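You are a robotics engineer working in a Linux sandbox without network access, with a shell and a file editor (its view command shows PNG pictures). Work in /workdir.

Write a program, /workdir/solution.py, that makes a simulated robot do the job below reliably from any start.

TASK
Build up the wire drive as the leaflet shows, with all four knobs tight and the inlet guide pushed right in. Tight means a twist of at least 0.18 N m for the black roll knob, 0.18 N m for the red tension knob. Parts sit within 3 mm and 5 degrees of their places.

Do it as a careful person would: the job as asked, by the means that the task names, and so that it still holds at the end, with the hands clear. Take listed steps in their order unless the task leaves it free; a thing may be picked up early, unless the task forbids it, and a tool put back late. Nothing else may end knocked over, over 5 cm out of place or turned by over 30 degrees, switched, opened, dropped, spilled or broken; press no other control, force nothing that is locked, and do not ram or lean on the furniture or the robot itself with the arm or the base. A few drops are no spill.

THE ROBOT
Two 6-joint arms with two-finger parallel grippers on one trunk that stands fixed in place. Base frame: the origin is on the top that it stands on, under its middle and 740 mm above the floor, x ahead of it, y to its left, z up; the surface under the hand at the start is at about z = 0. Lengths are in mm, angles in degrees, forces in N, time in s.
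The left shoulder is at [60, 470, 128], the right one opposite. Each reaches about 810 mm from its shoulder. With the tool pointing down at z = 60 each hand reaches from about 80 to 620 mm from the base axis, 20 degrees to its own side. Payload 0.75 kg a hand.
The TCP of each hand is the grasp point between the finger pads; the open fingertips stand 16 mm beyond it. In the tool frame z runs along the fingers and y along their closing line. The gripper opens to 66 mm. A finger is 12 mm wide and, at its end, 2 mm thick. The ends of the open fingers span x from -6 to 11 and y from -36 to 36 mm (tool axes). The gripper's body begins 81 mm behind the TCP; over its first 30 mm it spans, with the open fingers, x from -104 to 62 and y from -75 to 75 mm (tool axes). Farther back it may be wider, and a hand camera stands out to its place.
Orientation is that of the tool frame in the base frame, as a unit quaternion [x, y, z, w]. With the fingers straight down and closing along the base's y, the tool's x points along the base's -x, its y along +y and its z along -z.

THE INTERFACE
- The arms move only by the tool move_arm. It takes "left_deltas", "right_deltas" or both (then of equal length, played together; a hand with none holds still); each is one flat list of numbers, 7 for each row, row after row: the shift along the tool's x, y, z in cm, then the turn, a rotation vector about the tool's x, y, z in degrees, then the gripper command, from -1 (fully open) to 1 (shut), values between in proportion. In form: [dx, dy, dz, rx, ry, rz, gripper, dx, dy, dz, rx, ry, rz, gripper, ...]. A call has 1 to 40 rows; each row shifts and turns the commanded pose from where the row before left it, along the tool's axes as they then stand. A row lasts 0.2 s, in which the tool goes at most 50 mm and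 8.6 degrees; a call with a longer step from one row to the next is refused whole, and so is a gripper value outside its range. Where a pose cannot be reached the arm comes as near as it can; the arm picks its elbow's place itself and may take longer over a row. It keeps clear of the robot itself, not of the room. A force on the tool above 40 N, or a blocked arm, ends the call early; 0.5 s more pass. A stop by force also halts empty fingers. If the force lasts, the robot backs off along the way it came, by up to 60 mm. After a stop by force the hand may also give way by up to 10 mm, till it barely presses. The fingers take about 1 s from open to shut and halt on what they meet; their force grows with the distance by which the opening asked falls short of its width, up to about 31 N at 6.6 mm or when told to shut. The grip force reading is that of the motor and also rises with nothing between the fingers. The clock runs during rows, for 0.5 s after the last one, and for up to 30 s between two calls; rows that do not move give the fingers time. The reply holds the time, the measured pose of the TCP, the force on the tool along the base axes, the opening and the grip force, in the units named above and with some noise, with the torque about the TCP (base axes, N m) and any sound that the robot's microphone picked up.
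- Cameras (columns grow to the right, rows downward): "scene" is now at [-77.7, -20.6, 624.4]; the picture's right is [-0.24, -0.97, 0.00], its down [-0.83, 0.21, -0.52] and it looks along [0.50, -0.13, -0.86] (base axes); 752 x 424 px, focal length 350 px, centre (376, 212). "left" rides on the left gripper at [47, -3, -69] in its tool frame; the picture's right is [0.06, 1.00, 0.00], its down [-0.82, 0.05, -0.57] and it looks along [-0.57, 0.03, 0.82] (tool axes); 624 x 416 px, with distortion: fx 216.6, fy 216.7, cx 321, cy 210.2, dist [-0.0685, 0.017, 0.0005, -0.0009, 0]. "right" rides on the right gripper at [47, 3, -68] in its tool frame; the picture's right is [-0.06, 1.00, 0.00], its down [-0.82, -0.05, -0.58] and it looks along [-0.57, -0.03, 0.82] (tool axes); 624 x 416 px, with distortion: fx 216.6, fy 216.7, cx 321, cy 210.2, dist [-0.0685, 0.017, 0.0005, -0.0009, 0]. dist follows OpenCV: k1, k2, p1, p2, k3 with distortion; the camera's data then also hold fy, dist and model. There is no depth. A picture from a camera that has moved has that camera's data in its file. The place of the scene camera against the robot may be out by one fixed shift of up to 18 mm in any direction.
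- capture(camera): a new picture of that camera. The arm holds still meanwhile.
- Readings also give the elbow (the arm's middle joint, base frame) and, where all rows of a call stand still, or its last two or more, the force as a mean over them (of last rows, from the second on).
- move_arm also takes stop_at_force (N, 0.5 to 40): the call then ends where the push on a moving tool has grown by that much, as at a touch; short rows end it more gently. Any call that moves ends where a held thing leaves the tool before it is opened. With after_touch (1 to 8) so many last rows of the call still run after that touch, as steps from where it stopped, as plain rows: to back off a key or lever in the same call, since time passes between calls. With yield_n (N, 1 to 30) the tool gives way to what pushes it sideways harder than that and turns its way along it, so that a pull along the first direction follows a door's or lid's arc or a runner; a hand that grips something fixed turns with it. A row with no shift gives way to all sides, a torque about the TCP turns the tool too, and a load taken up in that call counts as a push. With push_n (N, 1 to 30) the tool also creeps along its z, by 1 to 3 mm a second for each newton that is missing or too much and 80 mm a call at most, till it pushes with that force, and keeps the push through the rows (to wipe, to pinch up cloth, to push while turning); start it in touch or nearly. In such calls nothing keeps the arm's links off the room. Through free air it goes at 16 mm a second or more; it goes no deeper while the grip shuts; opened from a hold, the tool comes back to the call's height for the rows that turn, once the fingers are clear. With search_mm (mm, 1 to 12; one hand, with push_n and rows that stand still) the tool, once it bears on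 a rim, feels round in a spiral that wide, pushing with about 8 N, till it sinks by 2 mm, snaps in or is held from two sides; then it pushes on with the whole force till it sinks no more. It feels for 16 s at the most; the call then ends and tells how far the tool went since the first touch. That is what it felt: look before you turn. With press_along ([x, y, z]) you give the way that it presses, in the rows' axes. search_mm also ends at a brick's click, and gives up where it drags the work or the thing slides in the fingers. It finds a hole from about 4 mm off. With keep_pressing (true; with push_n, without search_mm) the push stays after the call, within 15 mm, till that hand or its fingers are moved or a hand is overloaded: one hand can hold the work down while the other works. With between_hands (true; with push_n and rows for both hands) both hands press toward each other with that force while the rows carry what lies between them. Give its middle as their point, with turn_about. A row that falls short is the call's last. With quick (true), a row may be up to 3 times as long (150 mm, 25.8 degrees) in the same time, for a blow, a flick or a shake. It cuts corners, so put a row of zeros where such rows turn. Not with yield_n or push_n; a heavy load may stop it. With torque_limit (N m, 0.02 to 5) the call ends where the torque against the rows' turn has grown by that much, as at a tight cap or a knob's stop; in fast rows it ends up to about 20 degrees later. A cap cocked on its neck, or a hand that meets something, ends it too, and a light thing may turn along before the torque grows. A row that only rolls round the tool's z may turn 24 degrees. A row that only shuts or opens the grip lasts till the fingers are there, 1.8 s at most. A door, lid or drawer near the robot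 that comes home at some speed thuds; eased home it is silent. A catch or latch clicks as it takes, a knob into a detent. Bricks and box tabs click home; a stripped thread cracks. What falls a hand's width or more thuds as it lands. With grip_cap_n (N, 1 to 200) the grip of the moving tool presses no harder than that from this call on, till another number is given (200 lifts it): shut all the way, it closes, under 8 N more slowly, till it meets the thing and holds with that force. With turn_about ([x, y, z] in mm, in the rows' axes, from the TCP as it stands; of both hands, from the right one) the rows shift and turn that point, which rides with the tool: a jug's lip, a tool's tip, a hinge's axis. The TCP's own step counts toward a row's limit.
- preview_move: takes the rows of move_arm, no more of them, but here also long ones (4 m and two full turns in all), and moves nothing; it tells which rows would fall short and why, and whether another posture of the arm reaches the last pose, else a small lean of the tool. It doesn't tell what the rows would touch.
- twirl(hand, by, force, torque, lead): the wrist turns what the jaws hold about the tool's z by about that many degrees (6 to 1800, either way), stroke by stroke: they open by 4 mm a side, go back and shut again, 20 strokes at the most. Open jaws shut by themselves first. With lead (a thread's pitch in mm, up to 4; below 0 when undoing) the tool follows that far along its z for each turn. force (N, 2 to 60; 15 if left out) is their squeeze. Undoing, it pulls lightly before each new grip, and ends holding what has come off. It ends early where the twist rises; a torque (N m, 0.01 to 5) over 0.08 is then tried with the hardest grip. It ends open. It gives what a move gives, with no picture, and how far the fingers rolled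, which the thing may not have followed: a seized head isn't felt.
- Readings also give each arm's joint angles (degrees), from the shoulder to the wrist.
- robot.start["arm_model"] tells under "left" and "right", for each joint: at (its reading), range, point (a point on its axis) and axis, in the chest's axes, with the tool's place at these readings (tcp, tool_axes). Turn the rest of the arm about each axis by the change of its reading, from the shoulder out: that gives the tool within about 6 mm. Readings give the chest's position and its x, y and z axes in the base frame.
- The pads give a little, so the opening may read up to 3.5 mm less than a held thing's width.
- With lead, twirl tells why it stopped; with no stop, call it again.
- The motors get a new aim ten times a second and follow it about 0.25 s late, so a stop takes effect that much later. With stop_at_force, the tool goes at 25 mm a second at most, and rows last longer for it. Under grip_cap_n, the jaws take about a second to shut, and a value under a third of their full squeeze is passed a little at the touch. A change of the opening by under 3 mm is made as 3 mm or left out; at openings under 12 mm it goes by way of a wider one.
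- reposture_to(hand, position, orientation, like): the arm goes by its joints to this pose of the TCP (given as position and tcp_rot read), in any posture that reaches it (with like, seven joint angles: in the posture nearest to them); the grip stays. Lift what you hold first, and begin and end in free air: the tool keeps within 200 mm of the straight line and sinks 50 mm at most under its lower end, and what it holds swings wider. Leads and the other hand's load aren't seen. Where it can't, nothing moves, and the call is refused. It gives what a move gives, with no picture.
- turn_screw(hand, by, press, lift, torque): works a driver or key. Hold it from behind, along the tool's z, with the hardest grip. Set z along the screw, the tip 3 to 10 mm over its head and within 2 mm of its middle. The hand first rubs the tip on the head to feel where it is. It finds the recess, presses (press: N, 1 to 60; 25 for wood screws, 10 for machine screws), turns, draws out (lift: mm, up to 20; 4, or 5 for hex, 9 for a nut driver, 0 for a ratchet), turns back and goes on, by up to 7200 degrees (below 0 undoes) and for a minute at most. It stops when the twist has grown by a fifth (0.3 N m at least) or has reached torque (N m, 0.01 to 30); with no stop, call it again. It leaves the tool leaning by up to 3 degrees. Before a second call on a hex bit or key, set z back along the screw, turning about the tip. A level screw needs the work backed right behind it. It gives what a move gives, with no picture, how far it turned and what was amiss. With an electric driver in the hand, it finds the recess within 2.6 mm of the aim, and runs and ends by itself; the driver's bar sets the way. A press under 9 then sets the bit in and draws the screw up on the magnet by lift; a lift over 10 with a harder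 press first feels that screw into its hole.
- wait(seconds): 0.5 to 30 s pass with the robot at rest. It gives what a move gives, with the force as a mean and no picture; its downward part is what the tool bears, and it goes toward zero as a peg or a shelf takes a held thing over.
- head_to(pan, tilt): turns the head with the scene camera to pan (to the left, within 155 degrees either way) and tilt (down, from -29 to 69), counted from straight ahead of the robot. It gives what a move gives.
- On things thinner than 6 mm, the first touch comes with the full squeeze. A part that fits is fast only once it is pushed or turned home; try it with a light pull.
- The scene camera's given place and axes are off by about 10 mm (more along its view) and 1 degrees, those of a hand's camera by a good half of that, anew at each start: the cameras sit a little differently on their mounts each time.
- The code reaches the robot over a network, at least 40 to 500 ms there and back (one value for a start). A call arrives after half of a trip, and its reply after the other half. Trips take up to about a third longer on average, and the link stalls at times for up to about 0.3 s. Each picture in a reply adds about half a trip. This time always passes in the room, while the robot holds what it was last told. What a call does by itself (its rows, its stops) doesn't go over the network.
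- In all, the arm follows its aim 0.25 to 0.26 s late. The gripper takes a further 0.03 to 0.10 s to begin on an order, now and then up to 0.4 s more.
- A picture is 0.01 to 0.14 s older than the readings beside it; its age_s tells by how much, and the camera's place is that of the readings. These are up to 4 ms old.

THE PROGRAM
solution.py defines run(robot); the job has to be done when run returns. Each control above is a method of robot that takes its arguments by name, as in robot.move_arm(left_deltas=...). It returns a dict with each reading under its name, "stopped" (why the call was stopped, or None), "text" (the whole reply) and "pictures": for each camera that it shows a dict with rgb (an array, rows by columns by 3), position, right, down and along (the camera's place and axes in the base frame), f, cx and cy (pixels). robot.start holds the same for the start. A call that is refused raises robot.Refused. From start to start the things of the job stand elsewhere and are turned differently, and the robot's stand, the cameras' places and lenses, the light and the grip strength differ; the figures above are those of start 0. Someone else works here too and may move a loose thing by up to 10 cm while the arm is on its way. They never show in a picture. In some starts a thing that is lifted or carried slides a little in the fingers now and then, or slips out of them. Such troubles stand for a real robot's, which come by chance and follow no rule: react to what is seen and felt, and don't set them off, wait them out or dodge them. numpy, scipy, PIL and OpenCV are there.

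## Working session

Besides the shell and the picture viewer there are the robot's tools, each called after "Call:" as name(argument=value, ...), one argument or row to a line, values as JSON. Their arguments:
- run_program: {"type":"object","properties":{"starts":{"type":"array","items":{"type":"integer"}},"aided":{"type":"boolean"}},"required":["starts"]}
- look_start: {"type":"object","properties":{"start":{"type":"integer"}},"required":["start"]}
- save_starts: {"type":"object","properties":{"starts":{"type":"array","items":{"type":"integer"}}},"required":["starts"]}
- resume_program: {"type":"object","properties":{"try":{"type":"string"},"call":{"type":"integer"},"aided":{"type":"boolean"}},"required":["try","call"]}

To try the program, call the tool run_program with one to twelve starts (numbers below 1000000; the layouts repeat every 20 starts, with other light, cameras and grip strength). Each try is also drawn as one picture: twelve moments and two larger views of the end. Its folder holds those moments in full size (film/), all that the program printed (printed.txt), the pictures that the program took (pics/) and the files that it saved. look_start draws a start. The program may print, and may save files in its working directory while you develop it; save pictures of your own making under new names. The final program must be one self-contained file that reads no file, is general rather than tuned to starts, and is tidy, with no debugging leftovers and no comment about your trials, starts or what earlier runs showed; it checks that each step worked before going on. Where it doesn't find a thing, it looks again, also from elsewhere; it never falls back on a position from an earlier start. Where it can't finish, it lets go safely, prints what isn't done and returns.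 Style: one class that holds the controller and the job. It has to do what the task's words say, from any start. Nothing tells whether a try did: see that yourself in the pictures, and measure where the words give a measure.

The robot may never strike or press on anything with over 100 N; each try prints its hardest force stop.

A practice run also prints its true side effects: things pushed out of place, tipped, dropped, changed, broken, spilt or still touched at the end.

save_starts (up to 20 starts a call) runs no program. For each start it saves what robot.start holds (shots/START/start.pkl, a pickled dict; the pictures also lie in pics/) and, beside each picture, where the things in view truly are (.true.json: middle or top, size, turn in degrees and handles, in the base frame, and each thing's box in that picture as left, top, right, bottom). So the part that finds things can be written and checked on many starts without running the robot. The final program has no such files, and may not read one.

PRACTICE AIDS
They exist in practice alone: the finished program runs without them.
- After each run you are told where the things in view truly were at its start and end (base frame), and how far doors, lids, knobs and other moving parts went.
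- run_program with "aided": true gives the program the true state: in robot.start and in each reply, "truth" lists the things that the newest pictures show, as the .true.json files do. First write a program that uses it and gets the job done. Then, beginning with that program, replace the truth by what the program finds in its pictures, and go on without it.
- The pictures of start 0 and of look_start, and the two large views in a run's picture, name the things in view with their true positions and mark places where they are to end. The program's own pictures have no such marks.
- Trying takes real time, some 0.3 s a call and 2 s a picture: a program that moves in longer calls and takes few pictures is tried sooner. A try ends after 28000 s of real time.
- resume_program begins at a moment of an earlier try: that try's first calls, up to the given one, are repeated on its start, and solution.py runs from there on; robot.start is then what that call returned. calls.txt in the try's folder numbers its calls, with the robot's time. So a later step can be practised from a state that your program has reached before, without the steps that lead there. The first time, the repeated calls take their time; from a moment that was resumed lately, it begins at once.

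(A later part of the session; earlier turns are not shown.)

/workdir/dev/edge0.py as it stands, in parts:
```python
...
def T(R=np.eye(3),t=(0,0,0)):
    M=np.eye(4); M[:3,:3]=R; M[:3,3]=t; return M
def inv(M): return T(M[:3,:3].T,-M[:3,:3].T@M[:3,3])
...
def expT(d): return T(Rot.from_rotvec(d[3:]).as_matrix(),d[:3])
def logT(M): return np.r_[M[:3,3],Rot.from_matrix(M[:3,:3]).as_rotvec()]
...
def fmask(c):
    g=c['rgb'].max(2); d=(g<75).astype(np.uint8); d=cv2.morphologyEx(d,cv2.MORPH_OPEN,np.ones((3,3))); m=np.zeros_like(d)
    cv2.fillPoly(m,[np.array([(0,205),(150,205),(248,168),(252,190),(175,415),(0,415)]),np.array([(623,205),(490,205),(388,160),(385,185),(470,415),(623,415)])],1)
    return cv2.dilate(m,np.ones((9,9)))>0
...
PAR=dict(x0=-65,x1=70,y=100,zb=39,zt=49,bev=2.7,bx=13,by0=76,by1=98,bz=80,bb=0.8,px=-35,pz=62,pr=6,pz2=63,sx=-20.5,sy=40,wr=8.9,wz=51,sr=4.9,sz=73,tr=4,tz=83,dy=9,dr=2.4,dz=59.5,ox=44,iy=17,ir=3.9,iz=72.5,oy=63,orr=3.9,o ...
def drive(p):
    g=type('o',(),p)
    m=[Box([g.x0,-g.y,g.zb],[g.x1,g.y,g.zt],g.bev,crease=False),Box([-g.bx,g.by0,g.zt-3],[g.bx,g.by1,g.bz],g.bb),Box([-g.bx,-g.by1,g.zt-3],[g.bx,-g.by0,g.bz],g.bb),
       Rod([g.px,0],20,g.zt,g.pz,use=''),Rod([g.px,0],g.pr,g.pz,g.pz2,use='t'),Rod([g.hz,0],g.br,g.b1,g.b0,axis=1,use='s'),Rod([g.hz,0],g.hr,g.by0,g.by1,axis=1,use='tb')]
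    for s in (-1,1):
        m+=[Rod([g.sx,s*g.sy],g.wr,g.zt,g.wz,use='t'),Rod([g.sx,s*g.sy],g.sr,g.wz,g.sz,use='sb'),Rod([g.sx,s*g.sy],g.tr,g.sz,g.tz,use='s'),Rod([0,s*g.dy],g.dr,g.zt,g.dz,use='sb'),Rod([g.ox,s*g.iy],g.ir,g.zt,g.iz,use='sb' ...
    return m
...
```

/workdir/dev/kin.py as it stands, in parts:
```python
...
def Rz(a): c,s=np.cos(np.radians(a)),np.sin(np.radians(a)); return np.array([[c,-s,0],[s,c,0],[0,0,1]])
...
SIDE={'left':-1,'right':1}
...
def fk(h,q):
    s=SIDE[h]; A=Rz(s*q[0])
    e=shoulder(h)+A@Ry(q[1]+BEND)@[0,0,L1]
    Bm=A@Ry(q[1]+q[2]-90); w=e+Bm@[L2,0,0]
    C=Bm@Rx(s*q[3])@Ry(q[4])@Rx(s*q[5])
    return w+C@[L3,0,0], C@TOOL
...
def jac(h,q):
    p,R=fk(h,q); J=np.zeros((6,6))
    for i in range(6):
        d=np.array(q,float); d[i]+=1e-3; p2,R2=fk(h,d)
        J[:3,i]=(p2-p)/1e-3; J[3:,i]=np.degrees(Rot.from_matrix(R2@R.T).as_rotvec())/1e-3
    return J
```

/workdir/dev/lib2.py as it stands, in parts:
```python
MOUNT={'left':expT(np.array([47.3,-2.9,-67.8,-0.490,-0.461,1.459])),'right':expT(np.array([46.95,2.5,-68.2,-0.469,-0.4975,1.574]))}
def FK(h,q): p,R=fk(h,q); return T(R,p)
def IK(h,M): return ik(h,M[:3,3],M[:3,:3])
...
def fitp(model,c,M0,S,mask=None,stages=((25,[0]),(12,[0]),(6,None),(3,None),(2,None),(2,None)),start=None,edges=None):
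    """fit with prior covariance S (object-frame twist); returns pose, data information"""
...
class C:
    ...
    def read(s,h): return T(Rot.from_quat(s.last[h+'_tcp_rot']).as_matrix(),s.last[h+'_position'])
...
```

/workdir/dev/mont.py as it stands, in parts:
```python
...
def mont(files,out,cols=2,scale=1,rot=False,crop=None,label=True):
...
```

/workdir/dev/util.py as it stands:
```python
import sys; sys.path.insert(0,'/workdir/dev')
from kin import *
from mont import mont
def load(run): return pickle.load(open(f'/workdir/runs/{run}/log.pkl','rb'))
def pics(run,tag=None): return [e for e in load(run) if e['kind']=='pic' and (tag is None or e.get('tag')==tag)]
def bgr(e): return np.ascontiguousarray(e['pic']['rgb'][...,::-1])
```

```bash
cd /workdir/dev; cat > dev2.py <<'EOF'
from edge0 import *
exec(open('/workdir/dev/lib2.py').read())
EOF
cat > cal1.py <<'EOF'
from dev2 import *
from scipy.optimize import least_squares
def tq(h,q):
    J=jac(h,q); p,R=fk(h,q); c=p-R[:,2]*120
    return np.array([(J[:3,i]+np.cross(np.radians(J[3:,i]),c-p))[2] for i in range(6)])*-57.3/100
for run in ('007_start1','007_start3','007_start17','007_start18'):
  for h in SIDE:
    L=load(run); P=[e for e in L if e['kind']=='pic' and e.get('tag')=='drive' and e['h']==h]
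    if len(P)<7: continue
    x=L[-1]['x']; Q=[IK(h,T(Rot.from_quat(e['r'][h+'_tcp_rot']).as_matrix(),e['r'][h+'_position'])) for e in P]; TQ=[tq(h,q) for q in Q]
    E=[q-IK(h,e['cmd']) for q,e in zip(Q,P)]
    Ms=[];ok=[]
    for e in P:
        M,m=fitp(drive(PAR),e['pic'],e['M'],np.diag(np.square([5,5,5,.03,.03,.03])),fmask(e['pic']),((8,[0]),(6,None),(3,None),(2,None),(2,None))); Ms.append(M); ok.append((np.abs(m['r'])<.7).mean())
    print(run,h,np.array(ok))
    def res(y,use):
        W=T(Rz(y[3]+x[3]),y[:3]+[x[0],x[1],0]); X=MOUNT[h]@expT(np.r_[y[4:7],np.radians(y[7:10])]); r=[]
        W=W@expT(np.r_[0,0,0,np.radians(y[22:24])*use[1],0])
        for q,t,M,e in zip(Q,TQ,Ms,E):
            A=FK(h,q+y[10:16]+y[16:22]*t*use[0]+y[24:30]*e*use[2])@X; d=logT(inv(inv(A)@W)@M); r.append(np.r_[d[:3]/0.3,np.degrees(d[3:])/0.08])
        return np.r_[np.ravel(r),y[:4]/[10,10,1,2],y[4:7]/8,y[7:10]/1,y[10:16]/3,y[16:22]/1,y[22:24]/1,y[24:30]/.5]
    for use in ((0,0,0),(1,0,0),(0,1,0),(0,0,1),(1,1,1)):
        s=least_squares(res,np.zeros(30),args=(use,)); r=s.fun[:6*len(Q)].reshape(-1,6)*[.3,.3,.3,.08,.08,.08]; y=s.x
        print(' ',use,r.std(0),'z %.1f'%y[2],'X',y[4:7].round(1),'dq',y[10:16].round(1),'k',y[16:22] if use[0] else '','tilt',y[22:24] if use[1] else '','e',y[24:30] if use[2] else '')
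EOF
python3 cal1.py | sed 's/  */ /g'; python3 - <<'EOF'
from dev2 import *
ims=[]
for run in ('007_start1','007_start18'):
  for h in SIDE:
    P=[e for e in pics(run,'finger') if e['h']==h]; print([e['r'][h+'_width'] for e in P]); ims+=[bgr(P[0]),bgr(P[3]),bgr(P[5])]
mont(ims,'../v/a.png',cols=3,scale=0.8)
EOF
```

```text
007_start1 left [0.77 0.76 0.85 0.75 0.82 0.85 0.82 0.8 0.85]
 (0, 0, 0) [0.32 0.27 0.35 0.14 0.1 0.05] z -1.7 X [-1.2 3. 10.3] dq [-0.3 0.2 0.2 2.5 -0.6 -0.5] k tilt e 
 (1, 0, 0) [0.34 0.23 0.26 0.13 0.1 0.05] z -0.3 X [-1.3 3.5 9.5] dq [-0.3 -0. -0.5 2.5 -0.5 -0.5] k [-0. 0.05 0.22 -0.31 -0.21 0. ] tilt e 
 (0, 1, 0) [0.2 0.11 0.29 0.13 0.07 0.06] z -0.7 X [-1.4 2.6 10.7] dq [-0.4 0. 0.4 2.8 -0.7 -0.2] k tilt [-0.36 0.22] e 
 (0, 0, 1) [0.28 0.29 0.33 0.14 0.07 0.04] z -1.6 X [-1.1 2.9 10.3] dq [-0.3 0.2 0.3 2.5 -0.6 -0.6] k tilt e [-0.25 0.04 0.03 -0.17 0.09 0.05]
 (1, 1, 1) [0.18 0.15 0.17 0.12 0.07 0.05] z 0.0 X [-1.4 3.2 10. ] dq [-0.3 -0.3 0.2 2.7 -0.6 -0.3] k [ 0. 0.07 0.04 -0.27 0. 0. ] tilt [-0.24 0.23] e [-0.11 0.03 0.13 -0.11 0.13 0.03]
007_start1 right [0.78 0.81 0.88 0.79 0.87 0.86 0.86 0.78 0.75]
 (0, 0, 0) [0.58 0.54 0.42 0.21 0.2 0.14] z -0.2 X [ 5.5 -2.9 17.1] dq [-0.6 -0.2 0. 0. 2.7 0.8] k tilt e 
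 (1, 0, 0) [0.59 0.48 0.54 0.19 0.14 0.13] z 0.8 X [ 5.5 -1.9 16.1] dq [-0.6 -0.3 1. 0. 2.6 0.8] k [ 0. -0.03 -0.15 -0.02 -0.82 0. ] tilt e 
 (0, 1, 0) [0.34 0.32 0.42 0.23 0.14 0.08] z 0.2 X [ 5.2 -3.4 17.7] dq [-0.5 -0.3 0.1 -0.4 2.6 0.4] k tilt [-0.13 -0.64] e 
 (0, 0, 1) [0.38 0.58 0.43 0.2 0.17 0.14] z -0.2 X [ 5.7 -2.7 16.9] dq [-0.6 -0.1 0.1 0.1 2.5 0.9] k tilt e [ 0.09 -0.05 0.05 -0.22 0.17 -0.38]
 (1, 1, 1) [0.19 0.25 0.49 0.19 0.09 0.08] z 0.1 X [ 5.3 -1.4 15.5] dq [-0.5 -0.1 0.5 -0.4 2.6 0.5] k [-0. -0.02 -0.02 -0. -0.88 0. ] tilt [-0.43 -0.43] e [ 0.18 0.02 -0.04 -0.08 0.05 -0.15]
007_start3 left [0.81 0.71 0.82 0.81 0.83 0.81 0.55]
 (0, 0, 0) [0.6 0.42 0.6 0.28 0.21 0.42] z -0.3 X [-2.9 -1.3 3.6] dq [-1.9 -0.5 -0.4 6.2 -0.2 -1. ] k tilt e 
 (1, 0, 0) [0.51 0.55 0.69 0.25 0.16 0.4 ] z 0.2 X [-3.1 -0.9 3.4] dq [-2. -0.5 0.3 6.2 -0.3 -1.1] k [-0. -0.05 -0.08 0.55 -0.89 0. ] tilt e 
 (0, 1, 0) [0.77 0.54 0.66 0.28 0.14 0.38] z 0.5 X [-2.8 -1.5 3.9] dq [-1.8 -0.7 -0.4 5.8 -0.2 -1.3] k tilt [ 0.12 -0.46] e 
 (0, 0, 1) [0.71 0.19 0.38 0.29 0.2 0.38] z -1.2 X [-3.5 -2.4 5.1] dq [-1.9 -0.9 0. 6.2 -0.4 -0.9] k tilt e [-0.31 -0.06 -0.16 0.11 -0.03 -0.59]
 (1, 1, 1) [0.64 0.47 0.44 0.25 0.13 0.36] z -0.5 X [-3.6 -1.8 4.3] dq [-1.9 -1.2 0.5 5.9 -0.3 -1. ] k [ 0. 0.01 -0.03 1.19 -0.76 0. ] tilt [ 0.25 -0.11] e [-0.28 -0.07 -0.22 -0.43 -0.07 -0.51]
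007_start3 right [0.8 0.78 0.88 0.86 0.9 0.87 0.82 0.79 0.85]
 (0, 0, 0) [0.3 0.22 0.35 0.17 0.14 0.05] z 0.1 X [ 0.1 -2.8 -2.9] dq [-1.3 0.2 -0.1 2.6 -0.7 0.6] k tilt e 
 (1, 0, 0) [0.23 0.18 0.41 0.17 0.1 0.06] z 0.8 X [ 0.1 -2.1 -3.8] dq [-1.3 0.6 0.9 2.6 -0.7 0.6] k [ 0. -0.06 -0.39 -0.53 0.01 0. ] tilt e 
 (0, 1, 0) [0.31 0.17 0.28 0.17 0.12 0.05] z -1.1 X [ 0.2 -2.2 -3.5] dq [-1.4 0.5 -0.3 2.7 -0.5 0.7] k tilt [-0.22 0.3 ] e 
 (0, 0, 1) [0.31 0.26 0.33 0.15 0.13 0.05] z 0.2 X [ 0. -2.6 -3. ] dq [-1.4 0.2 -0.1 2.6 -0.6 0.5] k tilt e [-0.04 -0.02 -0.05 -0.03 -0.16 -0.01]
 (1, 1, 1) [0.18 0.18 0.27 0.14 0.1 0.07] z 0.2 X [ 0.1 -2. -3.7] dq [-1.5 0.6 -0.6 2.9 -0.5 0.6] k [-0. -0.03 0.06 -0.47 0.14 -0. ] tilt [0.01 0.34] e [-0.16 -0.02 -0.03 -0. -0.25 -0. ]
007_start17 right [0.77 0.79 0.87 0.83 0.88 0.87 0.84 0.76 0.78]
 (0, 0, 0) [0.32 0.24 0.29 0.06 0.1 0.05] z -0.5 X [0.1 1.9 4.6] dq [ 1.6 0.5 -0.1 -4.1 0.5 3.9] k tilt e 
 (1, 0, 0) [0.31 0.21 0.31 0.06 0.1 0.04] z -0.1 X [0.1 2. 4.4] dq [ 1.6 0.5 -1.1 -4.1 0.6 3.9] k [ 0. 0.02 0.32 -0.18 -0.2 0. ] tilt e 
 (0, 1, 0) [0.27 0.16 0.22 0.06 0.1 0.05] z -0.2 X [0.2 2.1 4.3] dq [ 1.5 0.6 -0.1 -3.9 0.6 4.1] k tilt [0.11 0.26] e 
 (0, 0, 1) [0.33 0.18 0.19 0.06 0.09 0.05] z -0.2 X [0.2 2.1 4.4] dq [ 1.6 0.6 -0.2 -4.1 0.5 4.1] k tilt e [-0.01 0.04 -0.02 -0.18 0.12 -0.05]
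 (1, 1, 1) [0.27 0.11 0.16 0.05 0.09 0.05] z 0.0 X [0.3 2. 4.4] dq [ 1.5 0.4 -1.3 -3.9 0.6 4.2] k [ 0. 0.04 0.36 -0.05 -0.21 -0. ] tilt [0.15 0.19] e [ 0.05 0.01 -0.07 -0.12 0. -0.06]
007_start18 right [0.79 0.79 0.89 0.88 0.89 0.9 0.83 0.79 0.85]
 (0, 0, 0) [0.3 0.16 0.16 0.09 0.12 0.03] z 0.6 X [-3.6 -2.6 -0.9] dq [ 0.9 0.2 -0.1 -1. -1.5 -1.7] k tilt e 
 (1, 0, 0) [0.25 0.13 0.2 0.09 0.11 0.04] z 0.9 X [-3.6 -2.4 -1.2] dq [ 0.9 0.3 -0. -1. -1.5 -1.7] k [ 0. -0. -0.05 -0.31 0.1 0. ] tilt e 
 (0, 1, 0) [0.28 0.16 0.18 0.08 0.11 0.03] z -0.4 X [-3.6 -2. -1.4] dq [ 0.9 0.5 -0.2 -1. -1.4 -1.7] k tilt [-0.2 0.22] e 
 (0, 0, 1) [0.21 0.14 0.14 0.1 0.1 0.03] z 0.4 X [-3.6 -2.4 -0.9] dq [ 0.9 0.3 -0.2 -1. -1.5 -1.8] k tilt e [ 0.09 -0.01 -0.07 -0.09 -0.16 0.05]
 (1, 1, 1) [0.2 0.1 0.17 0.08 0.1 0.03] z 0.1 X [-3.6 -1.8 -1.6] dq [ 0.9 0.3 -0.3 -1. -1.4 -1.8] k [ 0. 0.03 0.03 -0.18 -0.03 0. ] tilt [-0.15 0.19] e [ 0.06 0. -0.06 -0.02 -0.17 0.03]
[65.9, 53.1, 40.0, 26.0, 13.0, 0.0]
[65.9, 53.1, 40.0, 26.0, 13.0, 0.0]
[66.0, 53.0, 40.0, 26.0, 13.0, 0.0]
[66.0, 53.0, 40.0, 26.0, 13.0, 0.0]
```

View /workdir/v/a.png

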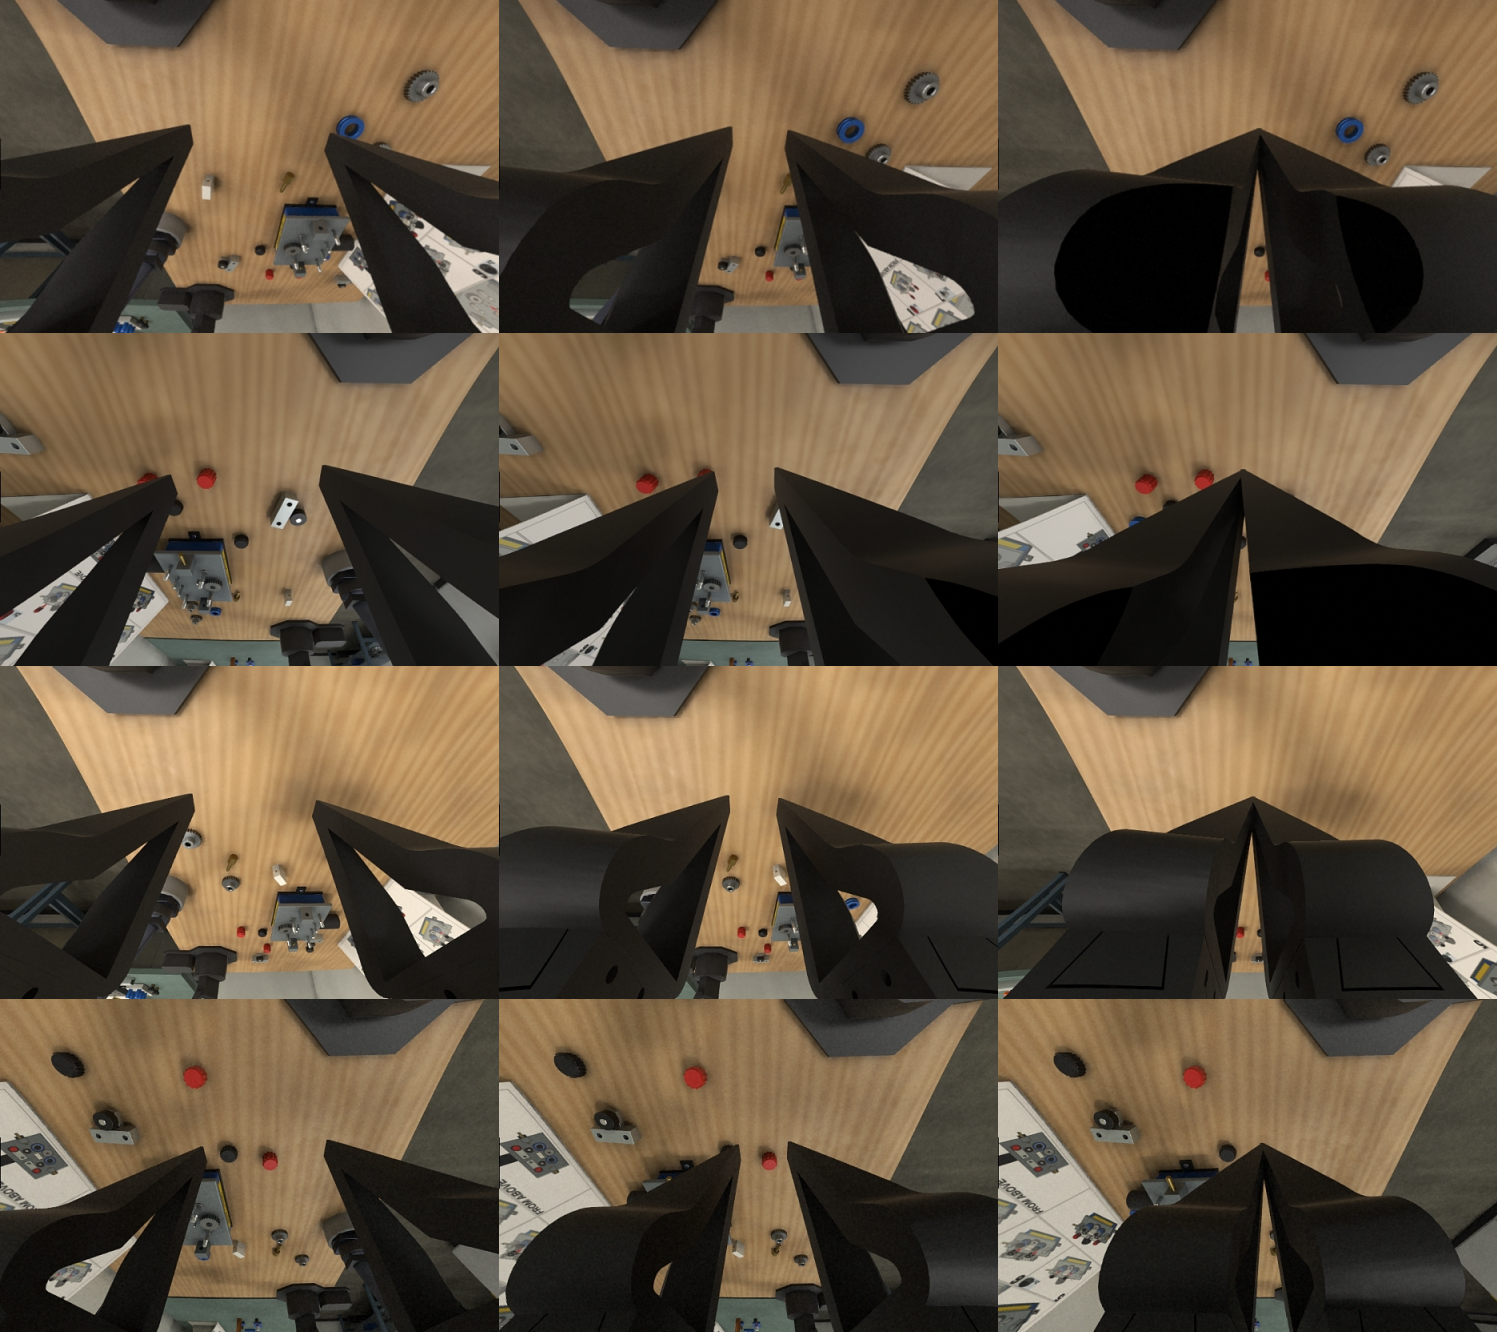

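```bash
cd /workdir; ls; ls dev runs; wc -l dev/*.py; cat dev/mk.sh; cat dev/kin.py
```

```text
dev
pics
runs
shots
solution.py
start0
v
dev:
ba0.py
ba1.py
cal0.py
cal1.py
dev2.py
e1.py
edge0.py
kin.py
lib0.py
lib1.py
lib2.py
mk.sh
mont.py
scene0.py
util.py

runs:
002_start0
003_start0
004_start0
005_start1
006_start0
007_start1
007_start17
007_start18
007_start3
   34 dev/ba0.py
   38 dev/ba1.py
   30 dev/cal0.py
   24 dev/cal1.py
    2 dev/dev2.py
    9 dev/e1.py
  131 dev/edge0.py
   33 dev/kin.py
   41 dev/lib0.py
   50 dev/lib1.py
  139 dev/lib2.py
   19 dev/mont.py
   28 dev/scene0.py
    6 dev/util.py
  584 total
#!/bin/bash
# usage: mk.sh experiment.py
cd /workdir/dev
( cat kin.py; sed -n '3,/^if __name__/p' edge0.py | sed '$d'; cat lib2.py; cat $1 ) > ../solution.py
import numpy as np, cv2, json, pickle, time
from scipy.spatial.transform import Rotation as Rot
np.set_printoptions(precision=2, suppress=True, linewidth=200)
DOWN=np.diag([-1.,1,-1])
def Rz(a): c,s=np.cos(np.radians(a)),np.sin(np.radians(a)); return np.array([[c,-s,0],[s,c,0],[0,0,1]])
def Ry(a): c,s=np.cos(np.radians(a)),np.sin(np.radians(a)); return np.array([[c,0,s],[0,1,0],[-s,0,c]])
def Rx(a): c,s=np.cos(np.radians(a)),np.sin(np.radians(a)); return np.array([[1,0,0],[0,c,-s],[0,s,c]])
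SIDE={'left':-1,'right':1}
TOOL=np.array([[0,0,1.],[0,1,0],[-1,0,0]])
L1,L2,L3,BEND=305.9,300.0,199.7,11.31
LO=np.array([-175,-104,2,-175,-105,-175.]);HI=np.array([175,70,178,175,126,175.])
def shoulder(h): return np.array([60,-470*SIDE[h],128.])
def fk(h,q):
    s=SIDE[h]; A=Rz(s*q[0])
    e=shoulder(h)+A@Ry(q[1]+BEND)@[0,0,L1]
    Bm=A@Ry(q[1]+q[2]-90); w=e+Bm@[L2,0,0]
    C=Bm@Rx(s*q[3])@Ry(q[4])@Rx(s*q[5])
    return w+C@[L3,0,0], C@TOOL
def ik(h,p,R,near=None):
    s=SIDE[h]; w=np.asarray(p)-R[:,2]*L3-shoulder(h)
    q0=np.degrees(np.arctan2(w[1],w[0])); r=np.hypot(w[0],w[1]); d=np.linalg.norm(w)
    if d>L1+L2-0.5: return None
    a=np.degrees(np.arccos((L1*L1+d*d-L2*L2)/(2*L1*d))); b=np.degrees(np.arccos((L1*L1+L2*L2-d*d)/(2*L1*L2)))
    q1=90-np.degrees(np.arctan2(w[2],r))-a-BEND; q2=180-b+BEND
    M=(Rz(q0)@Ry(q1+q2-90)).T@R@TOOL.T
    q4=np.degrees(np.arccos(np.clip(M[0,0],-1,1))); q3=np.degrees(np.arctan2(M[1,0],-M[2,0])); q5=np.degrees(np.arctan2(M[0,1],M[0,2]))
    return np.array([s*q0,q1,q2,s*q3,q4,s*q5])
def jac(h,q):
    p,R=fk(h,q); J=np.zeros((6,6))
    for i in range(6):
        d=np.array(q,float); d[i]+=1e-3; p2,R2=fk(h,d)
        J[:3,i]=(p2-p)/1e-3; J[3:,i]=np.degrees(Rot.from_matrix(R2@R.T).as_rotvec())/1e-3
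    return J
```

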